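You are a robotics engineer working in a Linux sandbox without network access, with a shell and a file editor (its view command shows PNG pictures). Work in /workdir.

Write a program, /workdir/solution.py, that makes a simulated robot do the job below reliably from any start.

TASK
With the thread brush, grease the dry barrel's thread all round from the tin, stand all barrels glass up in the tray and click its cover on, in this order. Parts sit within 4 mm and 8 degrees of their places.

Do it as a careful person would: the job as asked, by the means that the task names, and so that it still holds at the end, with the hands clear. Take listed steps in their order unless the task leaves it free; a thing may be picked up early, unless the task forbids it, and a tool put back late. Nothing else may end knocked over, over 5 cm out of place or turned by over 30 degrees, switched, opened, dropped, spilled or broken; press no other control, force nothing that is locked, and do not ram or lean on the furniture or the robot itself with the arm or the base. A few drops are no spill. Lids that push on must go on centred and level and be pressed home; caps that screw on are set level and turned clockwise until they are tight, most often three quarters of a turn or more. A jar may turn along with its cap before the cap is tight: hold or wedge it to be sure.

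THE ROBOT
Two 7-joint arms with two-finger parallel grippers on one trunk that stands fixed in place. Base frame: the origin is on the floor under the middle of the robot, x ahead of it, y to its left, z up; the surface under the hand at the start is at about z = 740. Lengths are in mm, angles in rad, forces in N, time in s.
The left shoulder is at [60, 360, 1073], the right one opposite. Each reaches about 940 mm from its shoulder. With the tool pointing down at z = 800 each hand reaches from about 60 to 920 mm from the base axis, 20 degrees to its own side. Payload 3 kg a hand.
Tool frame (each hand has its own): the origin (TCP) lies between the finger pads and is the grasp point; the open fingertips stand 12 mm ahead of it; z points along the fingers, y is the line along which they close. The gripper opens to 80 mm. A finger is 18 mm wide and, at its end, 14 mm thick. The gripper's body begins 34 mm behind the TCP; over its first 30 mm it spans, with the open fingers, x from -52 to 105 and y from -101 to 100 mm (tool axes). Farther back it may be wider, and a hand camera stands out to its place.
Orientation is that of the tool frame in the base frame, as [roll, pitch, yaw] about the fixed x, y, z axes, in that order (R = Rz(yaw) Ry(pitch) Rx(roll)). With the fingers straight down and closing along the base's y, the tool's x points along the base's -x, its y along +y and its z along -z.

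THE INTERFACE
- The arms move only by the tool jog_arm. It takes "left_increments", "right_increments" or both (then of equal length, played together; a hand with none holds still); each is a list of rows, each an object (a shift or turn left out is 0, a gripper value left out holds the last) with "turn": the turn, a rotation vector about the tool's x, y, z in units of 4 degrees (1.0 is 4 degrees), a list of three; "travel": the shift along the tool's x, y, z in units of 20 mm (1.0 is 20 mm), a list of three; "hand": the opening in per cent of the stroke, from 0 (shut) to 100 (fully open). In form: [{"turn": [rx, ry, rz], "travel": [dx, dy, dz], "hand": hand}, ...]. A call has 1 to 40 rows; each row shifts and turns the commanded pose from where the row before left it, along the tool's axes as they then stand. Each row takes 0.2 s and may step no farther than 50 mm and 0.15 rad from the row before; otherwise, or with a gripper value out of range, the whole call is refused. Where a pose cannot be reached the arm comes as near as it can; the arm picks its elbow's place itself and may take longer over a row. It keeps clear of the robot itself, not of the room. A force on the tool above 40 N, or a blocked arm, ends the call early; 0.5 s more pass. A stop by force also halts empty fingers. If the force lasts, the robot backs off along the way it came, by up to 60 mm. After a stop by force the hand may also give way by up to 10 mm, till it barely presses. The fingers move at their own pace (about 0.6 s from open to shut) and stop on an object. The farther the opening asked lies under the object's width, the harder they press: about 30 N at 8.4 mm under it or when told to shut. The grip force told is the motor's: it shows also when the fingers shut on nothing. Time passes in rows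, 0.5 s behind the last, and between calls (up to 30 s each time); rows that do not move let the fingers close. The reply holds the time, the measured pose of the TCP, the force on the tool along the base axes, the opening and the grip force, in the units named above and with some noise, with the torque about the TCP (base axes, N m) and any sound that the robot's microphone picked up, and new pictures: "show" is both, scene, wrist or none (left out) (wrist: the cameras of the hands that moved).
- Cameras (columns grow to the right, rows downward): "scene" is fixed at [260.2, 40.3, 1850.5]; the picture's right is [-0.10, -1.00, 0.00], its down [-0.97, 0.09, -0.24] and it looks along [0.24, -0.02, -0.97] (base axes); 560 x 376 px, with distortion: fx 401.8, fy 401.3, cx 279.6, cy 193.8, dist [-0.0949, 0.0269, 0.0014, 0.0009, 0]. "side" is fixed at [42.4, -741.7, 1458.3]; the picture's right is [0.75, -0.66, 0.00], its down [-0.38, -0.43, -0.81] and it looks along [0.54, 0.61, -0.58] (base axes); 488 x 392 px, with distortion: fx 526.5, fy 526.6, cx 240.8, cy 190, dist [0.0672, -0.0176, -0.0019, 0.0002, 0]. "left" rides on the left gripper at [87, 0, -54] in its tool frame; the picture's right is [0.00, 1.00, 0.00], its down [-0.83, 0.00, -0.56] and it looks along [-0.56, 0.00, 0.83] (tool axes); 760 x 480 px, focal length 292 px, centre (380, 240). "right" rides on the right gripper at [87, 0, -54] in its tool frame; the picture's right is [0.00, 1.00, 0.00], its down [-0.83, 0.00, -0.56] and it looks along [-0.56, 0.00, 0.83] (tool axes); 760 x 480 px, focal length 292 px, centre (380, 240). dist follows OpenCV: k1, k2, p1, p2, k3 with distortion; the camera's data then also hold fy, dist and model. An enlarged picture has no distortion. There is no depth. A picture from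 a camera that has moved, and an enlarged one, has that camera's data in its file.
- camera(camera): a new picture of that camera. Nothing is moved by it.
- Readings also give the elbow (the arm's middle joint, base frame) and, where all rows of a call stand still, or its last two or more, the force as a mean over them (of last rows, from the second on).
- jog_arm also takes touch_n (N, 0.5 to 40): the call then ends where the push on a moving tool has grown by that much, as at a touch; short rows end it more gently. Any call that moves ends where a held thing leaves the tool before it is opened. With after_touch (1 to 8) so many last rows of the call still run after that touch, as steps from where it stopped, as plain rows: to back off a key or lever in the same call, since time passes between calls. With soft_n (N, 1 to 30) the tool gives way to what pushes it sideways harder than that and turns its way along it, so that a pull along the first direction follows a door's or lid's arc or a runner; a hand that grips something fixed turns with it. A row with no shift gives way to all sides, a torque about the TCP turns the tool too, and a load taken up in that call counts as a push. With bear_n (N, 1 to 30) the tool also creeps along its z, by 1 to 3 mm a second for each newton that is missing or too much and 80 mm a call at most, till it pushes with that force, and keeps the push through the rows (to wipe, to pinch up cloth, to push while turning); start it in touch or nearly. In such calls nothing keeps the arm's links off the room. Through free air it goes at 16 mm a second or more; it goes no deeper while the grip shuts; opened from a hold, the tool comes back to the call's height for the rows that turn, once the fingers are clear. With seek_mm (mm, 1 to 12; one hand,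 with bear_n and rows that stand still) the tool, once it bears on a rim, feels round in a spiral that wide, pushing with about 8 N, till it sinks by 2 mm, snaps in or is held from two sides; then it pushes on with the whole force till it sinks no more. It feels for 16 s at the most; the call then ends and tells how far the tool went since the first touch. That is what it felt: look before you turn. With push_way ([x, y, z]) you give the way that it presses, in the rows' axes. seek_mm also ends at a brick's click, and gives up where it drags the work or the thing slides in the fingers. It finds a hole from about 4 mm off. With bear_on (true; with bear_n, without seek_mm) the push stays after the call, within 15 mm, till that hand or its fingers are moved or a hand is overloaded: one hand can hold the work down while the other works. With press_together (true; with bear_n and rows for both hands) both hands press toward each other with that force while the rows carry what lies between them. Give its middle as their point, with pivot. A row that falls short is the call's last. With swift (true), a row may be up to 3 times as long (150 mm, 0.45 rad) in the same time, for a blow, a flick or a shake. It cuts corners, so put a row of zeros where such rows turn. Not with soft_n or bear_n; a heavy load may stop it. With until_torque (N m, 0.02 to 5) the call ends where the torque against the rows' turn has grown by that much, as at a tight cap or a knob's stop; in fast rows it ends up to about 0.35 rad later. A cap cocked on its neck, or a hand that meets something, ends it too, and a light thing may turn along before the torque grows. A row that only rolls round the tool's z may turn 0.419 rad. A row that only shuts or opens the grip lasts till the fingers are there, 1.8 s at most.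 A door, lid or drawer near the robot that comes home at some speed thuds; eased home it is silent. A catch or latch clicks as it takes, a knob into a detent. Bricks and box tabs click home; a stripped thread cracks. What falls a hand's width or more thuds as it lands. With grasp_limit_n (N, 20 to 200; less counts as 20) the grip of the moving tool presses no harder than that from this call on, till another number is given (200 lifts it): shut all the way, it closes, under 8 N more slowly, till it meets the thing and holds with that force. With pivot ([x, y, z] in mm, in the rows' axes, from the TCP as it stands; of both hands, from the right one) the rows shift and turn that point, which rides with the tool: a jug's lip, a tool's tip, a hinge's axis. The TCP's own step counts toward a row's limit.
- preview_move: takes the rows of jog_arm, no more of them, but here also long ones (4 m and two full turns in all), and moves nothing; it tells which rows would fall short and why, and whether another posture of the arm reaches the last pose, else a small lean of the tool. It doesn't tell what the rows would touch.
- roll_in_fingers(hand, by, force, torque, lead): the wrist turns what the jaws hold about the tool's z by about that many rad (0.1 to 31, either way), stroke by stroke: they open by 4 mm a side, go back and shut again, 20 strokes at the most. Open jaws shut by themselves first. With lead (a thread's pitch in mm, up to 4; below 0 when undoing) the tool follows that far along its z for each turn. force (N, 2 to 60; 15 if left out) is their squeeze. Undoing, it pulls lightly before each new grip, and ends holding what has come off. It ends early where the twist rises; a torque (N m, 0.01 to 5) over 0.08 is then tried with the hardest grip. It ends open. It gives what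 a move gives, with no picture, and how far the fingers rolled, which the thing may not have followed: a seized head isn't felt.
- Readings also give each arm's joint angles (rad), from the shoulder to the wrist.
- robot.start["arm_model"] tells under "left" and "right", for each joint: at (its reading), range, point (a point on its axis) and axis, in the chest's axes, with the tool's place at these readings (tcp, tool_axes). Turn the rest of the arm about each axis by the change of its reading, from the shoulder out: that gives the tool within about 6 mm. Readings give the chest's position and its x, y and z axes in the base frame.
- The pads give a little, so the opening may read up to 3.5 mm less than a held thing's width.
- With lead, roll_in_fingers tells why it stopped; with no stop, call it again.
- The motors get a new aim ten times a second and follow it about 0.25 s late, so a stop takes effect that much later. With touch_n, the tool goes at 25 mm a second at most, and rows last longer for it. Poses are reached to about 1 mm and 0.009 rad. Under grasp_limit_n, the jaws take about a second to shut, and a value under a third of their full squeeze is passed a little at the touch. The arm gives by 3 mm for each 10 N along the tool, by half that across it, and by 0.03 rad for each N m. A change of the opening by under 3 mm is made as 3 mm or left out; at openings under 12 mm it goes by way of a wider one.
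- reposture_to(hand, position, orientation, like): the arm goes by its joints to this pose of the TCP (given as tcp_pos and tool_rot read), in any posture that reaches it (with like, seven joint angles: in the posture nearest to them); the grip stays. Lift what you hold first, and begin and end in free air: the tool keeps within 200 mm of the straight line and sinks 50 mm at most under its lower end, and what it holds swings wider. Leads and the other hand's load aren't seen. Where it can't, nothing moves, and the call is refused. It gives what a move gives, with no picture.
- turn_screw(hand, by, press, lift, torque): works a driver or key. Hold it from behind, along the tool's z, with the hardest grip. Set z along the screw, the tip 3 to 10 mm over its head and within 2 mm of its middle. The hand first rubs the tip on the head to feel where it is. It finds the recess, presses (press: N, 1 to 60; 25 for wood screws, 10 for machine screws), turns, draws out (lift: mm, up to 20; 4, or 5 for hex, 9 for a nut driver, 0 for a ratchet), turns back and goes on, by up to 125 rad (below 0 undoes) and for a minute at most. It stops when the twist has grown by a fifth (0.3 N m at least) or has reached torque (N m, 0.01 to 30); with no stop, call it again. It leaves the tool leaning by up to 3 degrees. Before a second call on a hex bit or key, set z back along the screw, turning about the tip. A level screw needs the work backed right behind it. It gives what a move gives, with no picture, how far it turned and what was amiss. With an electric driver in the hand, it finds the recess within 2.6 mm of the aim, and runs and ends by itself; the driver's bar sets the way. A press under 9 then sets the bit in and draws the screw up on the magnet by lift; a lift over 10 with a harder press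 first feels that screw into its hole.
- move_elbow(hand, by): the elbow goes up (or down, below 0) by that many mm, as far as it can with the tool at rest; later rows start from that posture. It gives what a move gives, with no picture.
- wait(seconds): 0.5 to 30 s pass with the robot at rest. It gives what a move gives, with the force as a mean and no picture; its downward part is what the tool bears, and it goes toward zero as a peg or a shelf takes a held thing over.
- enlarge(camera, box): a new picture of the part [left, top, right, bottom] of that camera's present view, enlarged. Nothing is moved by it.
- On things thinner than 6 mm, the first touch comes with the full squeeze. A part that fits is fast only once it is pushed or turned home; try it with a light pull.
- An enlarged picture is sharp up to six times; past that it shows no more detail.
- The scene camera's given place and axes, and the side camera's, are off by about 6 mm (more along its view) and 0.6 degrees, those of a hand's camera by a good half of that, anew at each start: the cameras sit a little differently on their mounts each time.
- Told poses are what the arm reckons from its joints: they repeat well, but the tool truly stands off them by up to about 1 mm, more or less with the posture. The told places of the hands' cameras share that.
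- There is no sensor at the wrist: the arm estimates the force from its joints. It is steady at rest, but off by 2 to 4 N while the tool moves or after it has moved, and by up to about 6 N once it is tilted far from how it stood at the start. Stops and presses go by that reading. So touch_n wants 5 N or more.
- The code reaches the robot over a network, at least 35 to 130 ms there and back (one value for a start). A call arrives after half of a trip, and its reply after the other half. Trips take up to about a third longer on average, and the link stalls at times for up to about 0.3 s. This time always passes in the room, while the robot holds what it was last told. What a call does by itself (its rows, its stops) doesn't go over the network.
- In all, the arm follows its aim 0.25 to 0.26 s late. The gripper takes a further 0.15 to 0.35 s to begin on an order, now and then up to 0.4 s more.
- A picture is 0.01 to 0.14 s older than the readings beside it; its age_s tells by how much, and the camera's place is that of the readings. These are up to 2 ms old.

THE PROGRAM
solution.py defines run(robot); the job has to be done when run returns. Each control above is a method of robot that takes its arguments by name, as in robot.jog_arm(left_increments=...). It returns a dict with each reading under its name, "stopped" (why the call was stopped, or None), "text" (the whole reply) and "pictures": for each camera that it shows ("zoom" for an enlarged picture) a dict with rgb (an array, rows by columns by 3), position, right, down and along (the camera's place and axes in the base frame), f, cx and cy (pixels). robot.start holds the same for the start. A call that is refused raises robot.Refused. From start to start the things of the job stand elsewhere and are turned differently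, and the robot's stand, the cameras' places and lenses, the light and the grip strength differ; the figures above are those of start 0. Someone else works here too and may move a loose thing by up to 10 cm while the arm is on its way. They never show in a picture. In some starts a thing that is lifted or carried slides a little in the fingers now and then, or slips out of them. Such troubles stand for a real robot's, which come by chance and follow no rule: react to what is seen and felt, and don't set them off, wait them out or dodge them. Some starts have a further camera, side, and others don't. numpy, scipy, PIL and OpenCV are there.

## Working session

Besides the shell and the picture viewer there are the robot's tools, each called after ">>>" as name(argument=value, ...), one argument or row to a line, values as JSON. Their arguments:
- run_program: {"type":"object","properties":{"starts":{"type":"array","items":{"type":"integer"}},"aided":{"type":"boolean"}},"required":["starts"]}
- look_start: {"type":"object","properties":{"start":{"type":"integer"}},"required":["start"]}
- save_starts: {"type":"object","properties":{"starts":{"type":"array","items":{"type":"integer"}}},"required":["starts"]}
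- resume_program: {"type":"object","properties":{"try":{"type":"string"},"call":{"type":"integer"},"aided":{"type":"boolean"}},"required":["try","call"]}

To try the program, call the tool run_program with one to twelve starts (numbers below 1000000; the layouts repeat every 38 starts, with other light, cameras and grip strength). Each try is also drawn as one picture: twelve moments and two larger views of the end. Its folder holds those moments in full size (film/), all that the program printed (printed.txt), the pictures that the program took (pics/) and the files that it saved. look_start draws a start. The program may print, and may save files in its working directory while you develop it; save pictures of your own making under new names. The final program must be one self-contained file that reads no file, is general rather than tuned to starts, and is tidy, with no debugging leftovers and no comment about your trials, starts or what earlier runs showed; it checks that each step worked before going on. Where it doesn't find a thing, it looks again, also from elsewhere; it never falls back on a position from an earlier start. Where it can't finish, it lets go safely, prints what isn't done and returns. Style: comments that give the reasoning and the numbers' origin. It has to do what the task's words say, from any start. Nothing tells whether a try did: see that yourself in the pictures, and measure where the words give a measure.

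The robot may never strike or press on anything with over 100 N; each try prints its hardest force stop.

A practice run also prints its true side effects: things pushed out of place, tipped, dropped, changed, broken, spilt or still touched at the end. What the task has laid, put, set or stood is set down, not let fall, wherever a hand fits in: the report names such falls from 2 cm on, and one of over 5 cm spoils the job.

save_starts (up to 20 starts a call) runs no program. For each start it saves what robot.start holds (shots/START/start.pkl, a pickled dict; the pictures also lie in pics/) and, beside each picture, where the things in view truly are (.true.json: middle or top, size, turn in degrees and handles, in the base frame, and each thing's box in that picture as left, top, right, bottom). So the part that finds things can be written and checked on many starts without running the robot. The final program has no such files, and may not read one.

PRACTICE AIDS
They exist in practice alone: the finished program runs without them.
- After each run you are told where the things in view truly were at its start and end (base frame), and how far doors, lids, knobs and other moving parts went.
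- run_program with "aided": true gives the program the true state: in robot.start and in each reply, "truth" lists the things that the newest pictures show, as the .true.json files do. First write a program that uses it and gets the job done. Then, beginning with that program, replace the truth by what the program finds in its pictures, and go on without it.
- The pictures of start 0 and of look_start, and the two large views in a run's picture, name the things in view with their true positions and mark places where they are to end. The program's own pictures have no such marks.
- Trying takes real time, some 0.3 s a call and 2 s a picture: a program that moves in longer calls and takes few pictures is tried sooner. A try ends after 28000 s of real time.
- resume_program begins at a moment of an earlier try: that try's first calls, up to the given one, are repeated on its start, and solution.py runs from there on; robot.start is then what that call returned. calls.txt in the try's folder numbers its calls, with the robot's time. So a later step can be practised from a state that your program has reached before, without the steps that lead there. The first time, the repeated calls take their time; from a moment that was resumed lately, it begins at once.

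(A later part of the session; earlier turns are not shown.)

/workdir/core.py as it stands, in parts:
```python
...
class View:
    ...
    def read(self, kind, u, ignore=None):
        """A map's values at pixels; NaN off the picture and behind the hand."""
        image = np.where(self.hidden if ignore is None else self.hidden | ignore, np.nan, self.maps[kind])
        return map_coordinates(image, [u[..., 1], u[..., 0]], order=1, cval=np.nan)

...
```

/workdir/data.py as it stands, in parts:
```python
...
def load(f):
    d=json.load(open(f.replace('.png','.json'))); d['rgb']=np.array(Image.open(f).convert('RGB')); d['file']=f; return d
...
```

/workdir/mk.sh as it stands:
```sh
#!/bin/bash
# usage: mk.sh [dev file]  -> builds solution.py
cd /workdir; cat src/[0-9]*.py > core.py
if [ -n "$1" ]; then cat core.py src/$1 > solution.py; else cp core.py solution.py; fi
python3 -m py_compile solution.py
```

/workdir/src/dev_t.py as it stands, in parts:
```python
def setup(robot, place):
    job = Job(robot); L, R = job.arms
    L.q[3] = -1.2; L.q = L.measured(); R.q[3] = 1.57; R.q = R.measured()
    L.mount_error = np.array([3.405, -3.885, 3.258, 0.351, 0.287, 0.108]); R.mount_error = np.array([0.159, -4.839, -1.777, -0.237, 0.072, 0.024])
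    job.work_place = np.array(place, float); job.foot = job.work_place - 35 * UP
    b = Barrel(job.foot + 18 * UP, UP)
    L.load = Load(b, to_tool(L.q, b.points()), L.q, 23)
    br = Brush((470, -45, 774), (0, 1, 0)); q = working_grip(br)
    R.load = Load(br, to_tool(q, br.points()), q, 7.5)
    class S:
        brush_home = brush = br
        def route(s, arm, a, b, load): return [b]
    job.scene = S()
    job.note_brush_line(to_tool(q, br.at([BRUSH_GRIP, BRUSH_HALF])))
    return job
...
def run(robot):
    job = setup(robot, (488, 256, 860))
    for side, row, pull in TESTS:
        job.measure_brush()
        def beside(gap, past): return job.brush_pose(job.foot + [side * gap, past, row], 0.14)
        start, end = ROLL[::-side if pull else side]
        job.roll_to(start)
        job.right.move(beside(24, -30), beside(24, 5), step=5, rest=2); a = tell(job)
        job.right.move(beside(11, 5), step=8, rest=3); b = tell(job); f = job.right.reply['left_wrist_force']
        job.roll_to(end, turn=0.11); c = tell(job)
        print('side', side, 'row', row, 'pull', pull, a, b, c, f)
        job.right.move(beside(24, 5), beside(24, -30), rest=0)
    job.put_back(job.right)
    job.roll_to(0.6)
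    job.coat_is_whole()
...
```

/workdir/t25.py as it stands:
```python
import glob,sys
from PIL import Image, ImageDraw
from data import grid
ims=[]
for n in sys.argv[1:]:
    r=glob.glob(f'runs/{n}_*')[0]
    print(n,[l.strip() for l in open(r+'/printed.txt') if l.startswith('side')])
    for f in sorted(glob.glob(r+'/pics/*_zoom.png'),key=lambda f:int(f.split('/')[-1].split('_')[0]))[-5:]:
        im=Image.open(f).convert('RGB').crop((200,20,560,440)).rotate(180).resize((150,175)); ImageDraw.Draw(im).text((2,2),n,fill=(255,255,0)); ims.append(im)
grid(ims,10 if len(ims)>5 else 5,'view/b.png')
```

>>> resume_program(
  try="063_start1034",
  call=51,
  aided=true,
)

```text
start 1034: the program ran to its end; ended at 193 s after 46 calls; force stops 0; side effects: tu dry is still touched; picture: runs/066_start1034/film.png
truly, at the start (base frame, mm): thread brush middle [470.0, -45.0, 774.0], turned 90.0 degrees; dry barrel middle [662.0, 128.0, 770.0], turned -121.0 degrees; small blister tray middle [658.0, -3.0, 763.0], turned 84.0 degrees; finished barrel middle [516.0, -6.0, 770.0], turned 148.0 degrees; finished barrel middle [563.0, 101.0, 770.0], turned -108.0 degrees; finished barrel middle [651.0, 276.0, 770.0], turned 105.0 degrees; finished barrel middle [570.0, 305.0, 770.0], turned 146.0 degrees; finished barrel middle [466.0, 144.0, 770.0], turned 90.0 degrees; finished barrel middle [647.0, 324.0, 770.0], turned -147.0 degrees; finished barrel middle [463.0, 208.0, 770.0], turned -128.0 degrees; small clear cover middle [647.0, -329.0, 762.0], turned -172.0 degrees; grease tin middle [547.0, -72.0, 762.0], turned -95.0 degrees; lot hole plate middle [625.0, 215.0, 754.0], turned -94.0 degrees
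truly, at the end (base frame, mm): thread brush middle [469.0, -44.0, 774.0], turned 90.0 degrees; dry barrel middle [488.0, 255.0, 842.0], turned 101.0 degrees; small blister tray middle [658.0, -3.0, 763.0], turned 84.0 degrees; finished barrel middle [516.0, -6.0, 770.0], turned 148.0 degrees; finished barrel middle [563.0, 101.0, 770.0], turned -108.0 degrees; finished barrel middle [651.0, 276.0, 770.0], turned 105.0 degrees; finished barrel middle [570.0, 305.0, 770.0], turned 146.0 degrees; finished barrel middle [466.0, 144.0, 770.0], turned 90.0 degrees; finished barrel middle [647.0, 324.0, 770.0], turned -147.0 degrees; finished barrel middle [463.0, 208.0, 770.0], turned -128.0 degrees; small clear cover middle [647.0, -329.0, 762.0], turned -172.0 degrees; lot hole plate middle [625.0, 215.0, 754.0], turned -94.0 degrees; grease tin middle [547.0, -72.0, 762.0], turned -95.0 degrees; tray leaflet middle [905.0, 111.0, 873.0], turned -96.0 degrees
   tuft [ 0.3 -2.   0.1 -0.3] 0.78
   slide 0.5
side 1 row 13.5 pull 0 (13.0, 6.0) (13.0, 5.0) (13.0, 5.0) [-3.3, -0.4, 0.2]
   tuft [0.1 0.3 0.6 0.2] 0.79
   slide 0.10000000000000142
side -1 row 13.5 pull 0 (12.0, 6.0) (12.0, 6.0) (13.0, 4.0) [1.6, -1.0, 0.2]
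   coat -0.5025289346883587
```

```bash
cd /workdir && sed -i 's/^TESTS = .*/TESTS = [(1, 16.5, 0), (-1, 16.5, 0)]/' src/dev_t.py && ./mk.sh dev_t.py
```

```text
(no output)
```

>>> resume_program(
  try="063_start1034",
  call=51,
  aided=true,
)

```text
start 1034: the program ran to its end; ended at 194 s after 46 calls; force stops 0; side effects: tu dry is still touched; picture: runs/067_start1034/film.png
truly, at the start (base frame, mm): thread brush middle [470.0, -45.0, 774.0], turned 90.0 degrees; dry barrel middle [662.0, 128.0, 770.0], turned -121.0 degrees; small blister tray middle [658.0, -3.0, 763.0], turned 84.0 degrees; finished barrel middle [516.0, -6.0, 770.0], turned 148.0 degrees; finished barrel middle [563.0, 101.0, 770.0], turned -108.0 degrees; finished barrel middle [651.0, 276.0, 770.0], turned 105.0 degrees; finished barrel middle [570.0, 305.0, 770.0], turned 146.0 degrees; finished barrel middle [466.0, 144.0, 770.0], turned 90.0 degrees; finished barrel middle [647.0, 324.0, 770.0], turned -147.0 degrees; finished barrel middle [463.0, 208.0, 770.0], turned -128.0 degrees; small clear cover middle [647.0, -329.0, 762.0], turned -172.0 degrees; grease tin middle [547.0, -72.0, 762.0], turned -95.0 degrees; lot hole plate middle [625.0, 215.0, 754.0], turned -94.0 degrees
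truly, at the end (base frame, mm): thread brush middle [470.0, -44.0, 774.0], turned 90.0 degrees; dry barrel middle [488.0, 257.0, 842.0], turned 101.0 degrees; small blister tray middle [658.0, -3.0, 763.0], turned 84.0 degrees; finished barrel middle [516.0, -6.0, 770.0], turned 148.0 degrees; finished barrel middle [563.0, 101.0, 770.0], turned -108.0 degrees; finished barrel middle [651.0, 276.0, 770.0], turned 105.0 degrees; finished barrel middle [570.0, 305.0, 770.0], turned 146.0 degrees; finished barrel middle [466.0, 144.0, 770.0], turned 90.0 degrees; finished barrel middle [647.0, 324.0, 770.0], turned -147.0 degrees; finished barrel middle [463.0, 208.0, 770.0], turned -128.0 degrees; small clear cover middle [647.0, -329.0, 762.0], turned -172.0 degrees; lot hole plate middle [625.0, 215.0, 754.0], turned -94.0 degrees; grease tin middle [547.0, -72.0, 762.0], turned -95.0 degrees; tray leaflet middle [905.0, 111.0, 873.0], turned -96.0 degrees
   tuft [-0.  -1.8  0.5 -0.6] 0.78
   slide 0.29999999999999716
side 1 row 16.5 pull 0 (16.0, 6.0) (16.0, 5.0) (17.0, 5.0) [-3.9, 0.0, 0.0]
   tuft [ 0.4 -0.   0.   0.2] 0.78
   slide 0.20000000000000284
side -1 row 16.5 pull 0 (16.0, 6.0) (15.0, 6.0) (16.0, 6.0) [2.1, -0.2, -0.4]
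   coat 0.23670406131953958
```

```bash
cd /workdir && python3 t25.py 066 067
```

```text
066 ['side 1 row 13.5 pull 0 (13.0, 6.0) (13.0, 5.0) (13.0, 5.0) [-3.3, -0.4, 0.2]', 'side -1 row 13.5 pull 0 (12.0, 6.0) (12.0, 6.0) (13.0, 4.0) [1.6, -1.0, 0.2]']
067 ['side 1 row 16.5 pull 0 (16.0, 6.0) (16.0, 5.0) (17.0, 5.0) [-3.9, 0.0, 0.0]', 'side -1 row 16.5 pull 0 (16.0, 6.0) (15.0, 6.0) (16.0, 6.0) [2.1, -0.2, -0.4]']
```

View /workdir/view/b.png

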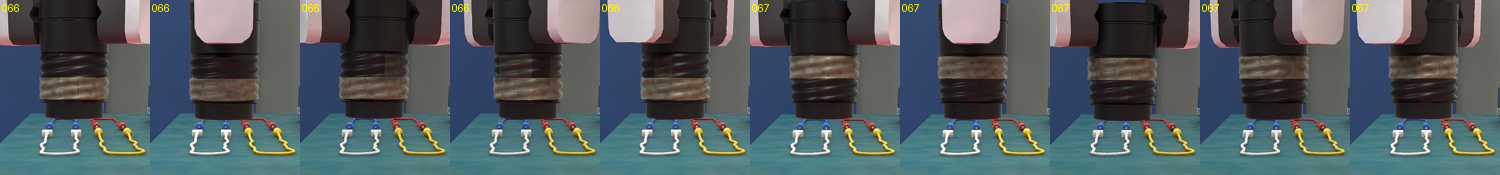

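```bash
cd /workdir && sed -i 's/^TESTS = .*/TESTS = [(1, 20.5, 0), (-1, 19, 0), (1, 7.5, 0), (-1, 6, 0)]/' src/dev_t.py && ./mk.sh dev_t.py
```

```text
(no output)
```

>>> resume_program(
  try="063_start1034",
  call=51,
  aided=true,
)

```text
start 1034: the program crashed; ended at 200 s after 48 calls; force stops 0; side effects: none; picture: runs/068_start1034/film.png
truly, at the start (base frame, mm): thread brush middle [470.0, -45.0, 774.0], turned 90.0 degrees; dry barrel middle [662.0, 128.0, 770.0], turned -121.0 degrees; small blister tray middle [658.0, -3.0, 763.0], turned 84.0 degrees; finished barrel middle [516.0, -6.0, 770.0], turned 148.0 degrees; finished barrel middle [563.0, 101.0, 770.0], turned -108.0 degrees; finished barrel middle [651.0, 276.0, 770.0], turned 105.0 degrees; finished barrel middle [570.0, 305.0, 770.0], turned 146.0 degrees; finished barrel middle [466.0, 144.0, 770.0], turned 90.0 degrees; finished barrel middle [647.0, 324.0, 770.0], turned -147.0 degrees; finished barrel middle [463.0, 208.0, 770.0], turned -128.0 degrees; small clear cover middle [647.0, -329.0, 762.0], turned -172.0 degrees; grease tin middle [547.0, -72.0, 762.0], turned -95.0 degrees; lot hole plate middle [625.0, 215.0, 754.0], turned -94.0 degrees
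truly, at the end (base frame, mm): thread brush middle [487.0, 113.0, 827.0], turned 90.0 degrees; dry barrel middle [489.0, 255.0, 770.0], turned -122.0 degrees; small blister tray middle [658.0, -3.0, 763.0], turned 84.0 degrees; finished barrel middle [516.0, -6.0, 770.0], turned 148.0 degrees; finished barrel middle [563.0, 101.0, 770.0], turned -108.0 degrees; finished barrel middle [651.0, 276.0, 770.0], turned 105.0 degrees; finished barrel middle [570.0, 305.0, 770.0], turned 146.0 degrees; finished barrel middle [466.0, 144.0, 770.0], turned 90.0 degrees; finished barrel middle [647.0, 324.0, 770.0], turned -147.0 degrees; finished barrel middle [463.0, 208.0, 770.0], turned -128.0 degrees; small clear cover middle [647.0, -329.0, 762.0], turned -172.0 degrees; grease tin middle [547.0, -72.0, 762.0], turned -95.0 degrees; lot hole plate middle [625.0, 215.0, 754.0], turned -94.0 degrees; tray leaflet middle [905.0, 111.0, 873.0], turned -96.0 degrees
   tuft [-0.1 -1.9  0.5 -0.8] 0.78
   slide 0.3999999999999986
side 1 row 20.5 pull 0 (20.0, 6.0) (21.0, 5.0) (21.0, 5.0) [-2.8, -1.3, -0.6]
   tuft [ 0.6 -0.1  0.1  0.8] 0.78
   slide 0.3999999999999986
side -1 row 19 pull 0 (17.0, 6.0) (18.0, 7.0) (18.0, 6.0) [1.4, 0.1, 0.1]
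   tuft [-0.2 -0.4 -0.5 -0.1] 0.78
   slide 0.29999999999999716
side 1 row 7.5 pull 0 (8.0, 6.0) (10.0, 7.0) (8.0, 6.0) [-2.8, -0.4, -0.4]
Traceback (most recent call last):
  File "solution.py", line 1664, in run
    job.measure_brush()
    ~~~~~~~~~~~~~~~~~^^
  File "solution.py", line 1419, in measure_brush
    self.roll_to(roll)
    ~~~~~~~~~~~~^^^^^^
  File "solution.py", line 1405, in roll_to
    self.left.move(pose(self.work_place, yaw), turn=turn)
    ~~~~~~~~~~~~~~^^^^^^^^^^^^^^^^^^^^^^^^^^^^^^^^^^^^^^^
  File "solution.py", line 187, in move
    raise Trouble(f"the {self.name} arm did not get there ({self.reply['stopped'] or 'out of reach'})")
<run_path>.Trouble: the left arm did not get there (stopped in row 7 (left hand): the held thing left the tool; the commanded pose is now the measured one)
```

```bash
cd /workdir && sed -i 's/^TESTS = .*/TESTS = [(1, 15, 0), (-1, 15, 1), (1, 5, 0), (-1, 8, 1)]/' src/dev_t.py && ./mk.sh dev_t.py
```

```text
(no output)
```

>>> resume_program(
  try="063_start1034",
  call=51,
  aided=true,
)

```text
start 1034: the program crashed; ended at 240 s after 74 calls; force stops 0; side effects: none; picture: runs/069_start1034/film.png
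truly, at the start (base frame, mm): thread brush middle [470.0, -45.0, 774.0], turned 90.0 degrees; dry barrel middle [662.0, 128.0, 770.0], turned -121.0 degrees; small blister tray middle [658.0, -3.0, 763.0], turned 84.0 degrees; finished barrel middle [516.0, -6.0, 770.0], turned 148.0 degrees; finished barrel middle [563.0, 101.0, 770.0], turned -108.0 degrees; finished barrel middle [651.0, 276.0, 770.0], turned 105.0 degrees; finished barrel middle [570.0, 305.0, 770.0], turned 146.0 degrees; finished barrel middle [466.0, 144.0, 770.0], turned 90.0 degrees; finished barrel middle [647.0, 324.0, 770.0], turned -147.0 degrees; finished barrel middle [463.0, 208.0, 770.0], turned -128.0 degrees; small clear cover middle [647.0, -329.0, 762.0], turned -172.0 degrees; grease tin middle [547.0, -72.0, 762.0], turned -95.0 degrees; lot hole plate middle [625.0, 215.0, 754.0], turned -94.0 degrees
truly, at the end (base frame, mm): thread brush middle [469.0, -44.0, 774.0], turned 90.0 degrees; dry barrel middle [488.0, 257.0, 770.0], turned 124.0 degrees; small blister tray middle [658.0, -3.0, 763.0], turned 84.0 degrees; finished barrel middle [516.0, -6.0, 770.0], turned 148.0 degrees; finished barrel middle [563.0, 101.0, 770.0], turned -108.0 degrees; finished barrel middle [651.0, 276.0, 770.0], turned 105.0 degrees; finished barrel middle [570.0, 305.0, 770.0], turned 146.0 degrees; finished barrel middle [466.0, 144.0, 770.0], turned 90.0 degrees; finished barrel middle [647.0, 324.0, 770.0], turned -147.0 degrees; finished barrel middle [463.0, 208.0, 770.0], turned -128.0 degrees; small clear cover middle [647.0, -329.0, 762.0], turned -172.0 degrees; lot hole plate middle [625.0, 215.0, 754.0], turned -94.0 degrees; grease tin middle [547.0, -72.0, 762.0],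 turned -95.0 degrees; tray leaflet middle [905.0, 111.0, 873.0], turned -96.0 degrees
   tuft [-0.1 -1.9  0.5 -0.8] 0.78
   slide 0.3999999999999986
side 1 row 15 pull 0 (16.0, 5.0) (15.0, 5.0) (16.0, 4.0) [-3.6, -1.1, -0.5]
   tuft [ 0.2 -0.2  0.1  0.3] 0.78
   slide 0.5
side -1 row 15 pull 1 (15.0, 6.0) (13.0, 6.0) (14.0, 7.0) [1.2, 2.2, -1.8]
   tuft [-0.2 -0.1 -0.4  0.3] 0.78
   slide 0.5
side 1 row 5 pull 0 (3.0, 6.0) (5.0, 6.0) (3.0, 5.0) [-3.3, -0.3, -1.4]
   tuft [ 0.   0.1  0.9 -0.7] 0.78
   slide 0.29999999999999716
side -1 row 8 pull 1 (7.0, 6.0) (6.0, 6.0) (6.0, 6.0) [1.6, -0.2, -1.0]
Traceback (most recent call last):
  File "solution.py", line 1675, in run
    job.coat_is_whole()
    ~~~~~~~~~~~~~~~~~^^
  File "solution.py", line 1488, in coat_is_whole
    self.roll_to(roll)
    ~~~~~~~~~~~~^^^^^^
  File "solution.py", line 1405, in roll_to
    self.left.move(pose(self.work_place, yaw), turn=turn)
    ~~~~~~~~~~~~~~^^^^^^^^^^^^^^^^^^^^^^^^^^^^^^^^^^^^^^^
  File "solution.py", line 187, in move
    raise Trouble(f"the {self.name} arm did not get there ({self.reply['stopped'] or 'out of reach'})")
<run_path>.Trouble: the left arm did not get there (stopped in row 4 (left hand): the held thing left the tool; the commanded pose is now the measured one)
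```

```bash
cd /workdir && python3 t25.py 068 069
```

```text
068 ['side 1 row 20.5 pull 0 (20.0, 6.0) (21.0, 5.0) (21.0, 5.0) [-2.8, -1.3, -0.6]', 'side -1 row 19 pull 0 (17.0, 6.0) (18.0, 7.0) (18.0, 6.0) [1.4, 0.1, 0.1]', 'side 1 row 7.5 pull 0 (8.0, 6.0) (10.0, 7.0) (8.0, 6.0) [-2.8, -0.4, -0.4]']
069 ['side 1 row 15 pull 0 (16.0, 5.0) (15.0, 5.0) (16.0, 4.0) [-3.6, -1.1, -0.5]', 'side -1 row 15 pull 1 (15.0, 6.0) (13.0, 6.0) (14.0, 7.0) [1.2, 2.2, -1.8]', 'side 1 row 5 pull 0 (3.0, 6.0) (5.0, 6.0) (3.0, 5.0) [-3.3, -0.3, -1.4]', 'side -1 row 8 pull 1 (7.0, 6.0) (6.0, 6.0) (6.0, 6.0) [1.6, -0.2, -1.0]']
```

View /workdir/view/b.png

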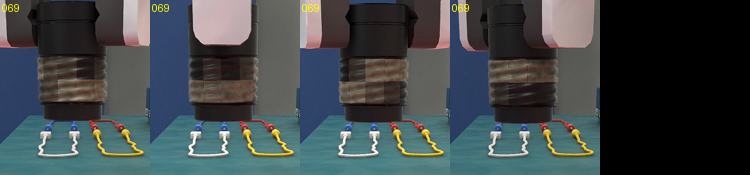

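```bash
cd /workdir && grep "travel\|dip" runs/062_start113/drift.txt | sed -n 6,13p | cut -c1-20 | tr '\n' ';'; python3 - <<'E'
import json,re
L=json.load(open('runs/062_start113/log.json'))['log']
m={s['hand']:[round(x,3) for x in s['mount']] for s in L if 36<s['n']<58}
s=open('src/dev_t.py').read()
s=re.sub(r'L.mount_error = .*',f"L.mount_error = np.array({m['left']}); R.mount_error = np.array({m['right']})",s)
s=s.replace('(470, -45, 774)','(420, -45, 774)').replace('(488, 256, 860)','(540, 308, 860)')
s=re.sub(r'TESTS = \[.*','TESTS = [(1, 20.5, 0), (-1, 19, 0), (1, 8, 0), (-1, 6.5, 0)]',s)
open('src/dev_t.py','w').write(s)
print([(s['n'],s['tag']) for s in L if 36<s['n']<58])
E
./mk.sh dev_t.py
```

```text
33 r travel [0.3 0.4;38 r travel [ 0.   0;43 r travel [-0.2 -0;45 r dip [0.2 0.3 0.;46 r dip [ 0.1 -0.7 ;47 r dip [-0.3 -0.2 ;50 r travel [-0.4  0;67 r travel [-1.2  0;[(40, 'grease>measure_brush'), (42, 'grease>measure_brush'), (44, 'grease>load_brush>dip'), (52, 'grease>load_brush>measure_brush'), (54, 'grease>load_brush>measure_brush')]
```

>>> resume_program(
  try="062_start113",
  call=50,
  aided=true,
)

```text
start 113: the program ran to its end; ended at 237 s after 76 calls; force stops 0; side effects: tu dry is still touched; picture: runs/070_start113/film.png
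truly, at the start (base frame, mm): thread brush middle [420.0, -45.0, 774.0], turned 90.0 degrees; dry barrel middle [377.0, -109.0, 770.0], turned -41.0 degrees; small blister tray middle [590.0, 5.0, 763.0], turned -90.0 degrees; finished barrel middle [468.0, 83.0, 770.0], turned 92.0 degrees; finished barrel middle [388.0, 183.0, 770.0], turned 136.0 degrees; finished barrel middle [482.0, -12.0, 770.0], turned -125.0 degrees; finished barrel middle [473.0, 131.0, 770.0], turned 40.0 degrees; finished barrel middle [612.0, -142.0, 770.0], turned 52.0 degrees; finished barrel middle [613.0, 326.0, 770.0], turned -123.0 degrees; finished barrel middle [443.0, 306.0, 770.0], turned 11.0 degrees; small clear cover middle [673.0, -341.0, 762.0], turned 123.0 degrees; lot hole plate middle [575.0, 215.0, 754.0], turned -94.0 degrees; grease tin middle [496.0, -140.0, 762.0], turned -86.0 degrees; tray leaflet middle [887.0, 7.0, 873.0], turned -92.0 degrees
truly, at the end (base frame, mm): thread brush middle [419.0, -43.0, 774.0], turned 90.0 degrees; dry barrel middle [539.0, 308.0, 843.0], turned 118.0 degrees; small blister tray middle [590.0, 5.0, 763.0], turned -90.0 degrees; finished barrel middle [468.0, 83.0, 770.0], turned 92.0 degrees; finished barrel middle [388.0, 183.0, 770.0], turned 136.0 degrees; finished barrel middle [482.0, -12.0, 770.0], turned -125.0 degrees; finished barrel middle [473.0, 131.0, 770.0], turned 40.0 degrees; finished barrel middle [612.0, -142.0, 770.0], turned 52.0 degrees; finished barrel middle [613.0, 326.0, 770.0], turned -123.0 degrees; finished barrel middle [443.0, 306.0, 770.0], turned 11.0 degrees; small clear cover middle [673.0, -341.0, 762.0], turned 123.0 degrees; lot hole plate middle [575.0, 215.0, 754.0], turned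 -94.0 degrees; grease tin middle [496.0, -140.0, 762.0], turned -86.0 degrees; tray leaflet middle [887.0, 7.0, 873.0], turned -92.0 degrees
   tuft [-0.5 -2.1  0.1  1.4] 0.57
   slide 0.7000000000000028
side 1 row 20.5 pull 0 (21.0, 7.0) (22.0, 7.0) (21.0, 7.0) [-2.3, 0.3, 0.4]
   tuft [0.1 0.6 0.8 0.2] 0.62
   slide 1.1000000000000014
side -1 row 19 pull 0 (20.0, 5.0) (19.0, 6.0) (20.0, 6.0) [2.7, -0.4, 1.2]
   tuft [-0.2 -0.  -0.6  1.4] 0.68
   slide 0.7000000000000028
side 1 row 8 pull 0 (9.0, 5.0) (11.0, 5.0) (10.0, 6.0) [-1.5, -0.1, 0.4]
   tuft [-0.9  0.2  0.7  0.3] 0.68
   slide 1.2000000000000028
side -1 row 6.5 pull 0 (7.0, 7.0) (7.0, 7.0) (9.0, 6.0) [1.3, -0.4, 1.2]
   coat 0.5728413696031015
```

```bash
cd /workdir && python3 t25.py 070
```

```text
070 ['side 1 row 20.5 pull 0 (21.0, 7.0) (22.0, 7.0) (21.0, 7.0) [-2.3, 0.3, 0.4]', 'side -1 row 19 pull 0 (20.0, 5.0) (19.0, 6.0) (20.0, 6.0) [2.7, -0.4, 1.2]', 'side 1 row 8 pull 0 (9.0, 5.0) (11.0, 5.0) (10.0, 6.0) [-1.5, -0.1, 0.4]', 'side -1 row 6.5 pull 0 (7.0, 7.0) (7.0, 7.0) (9.0, 6.0) [1.3, -0.4, 1.2]']
```

View /workdir/view/b.png

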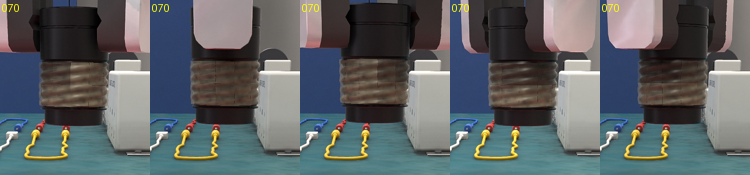

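```bash
cd /workdir; cp -r src /tmp/src_before_tidy; awk 'length>120{print FILENAME":"FNR": "length}' src/[0-9]*.py; python3 -m pyflakes core.py 2>&1 | head; python3 -m pycodestyle --version; python3 - <<'E'
import re,ast,collections
s=open('core.py').read()
t=ast.parse(s)
names=[n.name for n in ast.walk(t) if isinstance(n,(ast.FunctionDef,ast.ClassDef))]+[x.id for n in t.body if isinstance(n,ast.Assign) for tt in n.targets for x in ast.walk(tt) if isinstance(x,ast.Name)]
print([n for n in names if len(re.findall(r'\b'+n+r'\b',s))<2])
E
```

```text
src/20_arm.py:177: 121
src/30_shapes.py:46: 123
src/50_find.py:455: 126
src/50_find.py:475: 121
src/50_find.py:492: 125
src/60_scene.py:149: 123
src/60_scene.py:223: 125
src/70_job.py:413: 124
python3.13: No module named pyflakes
[]
python3.13: No module named pycodestyle
```

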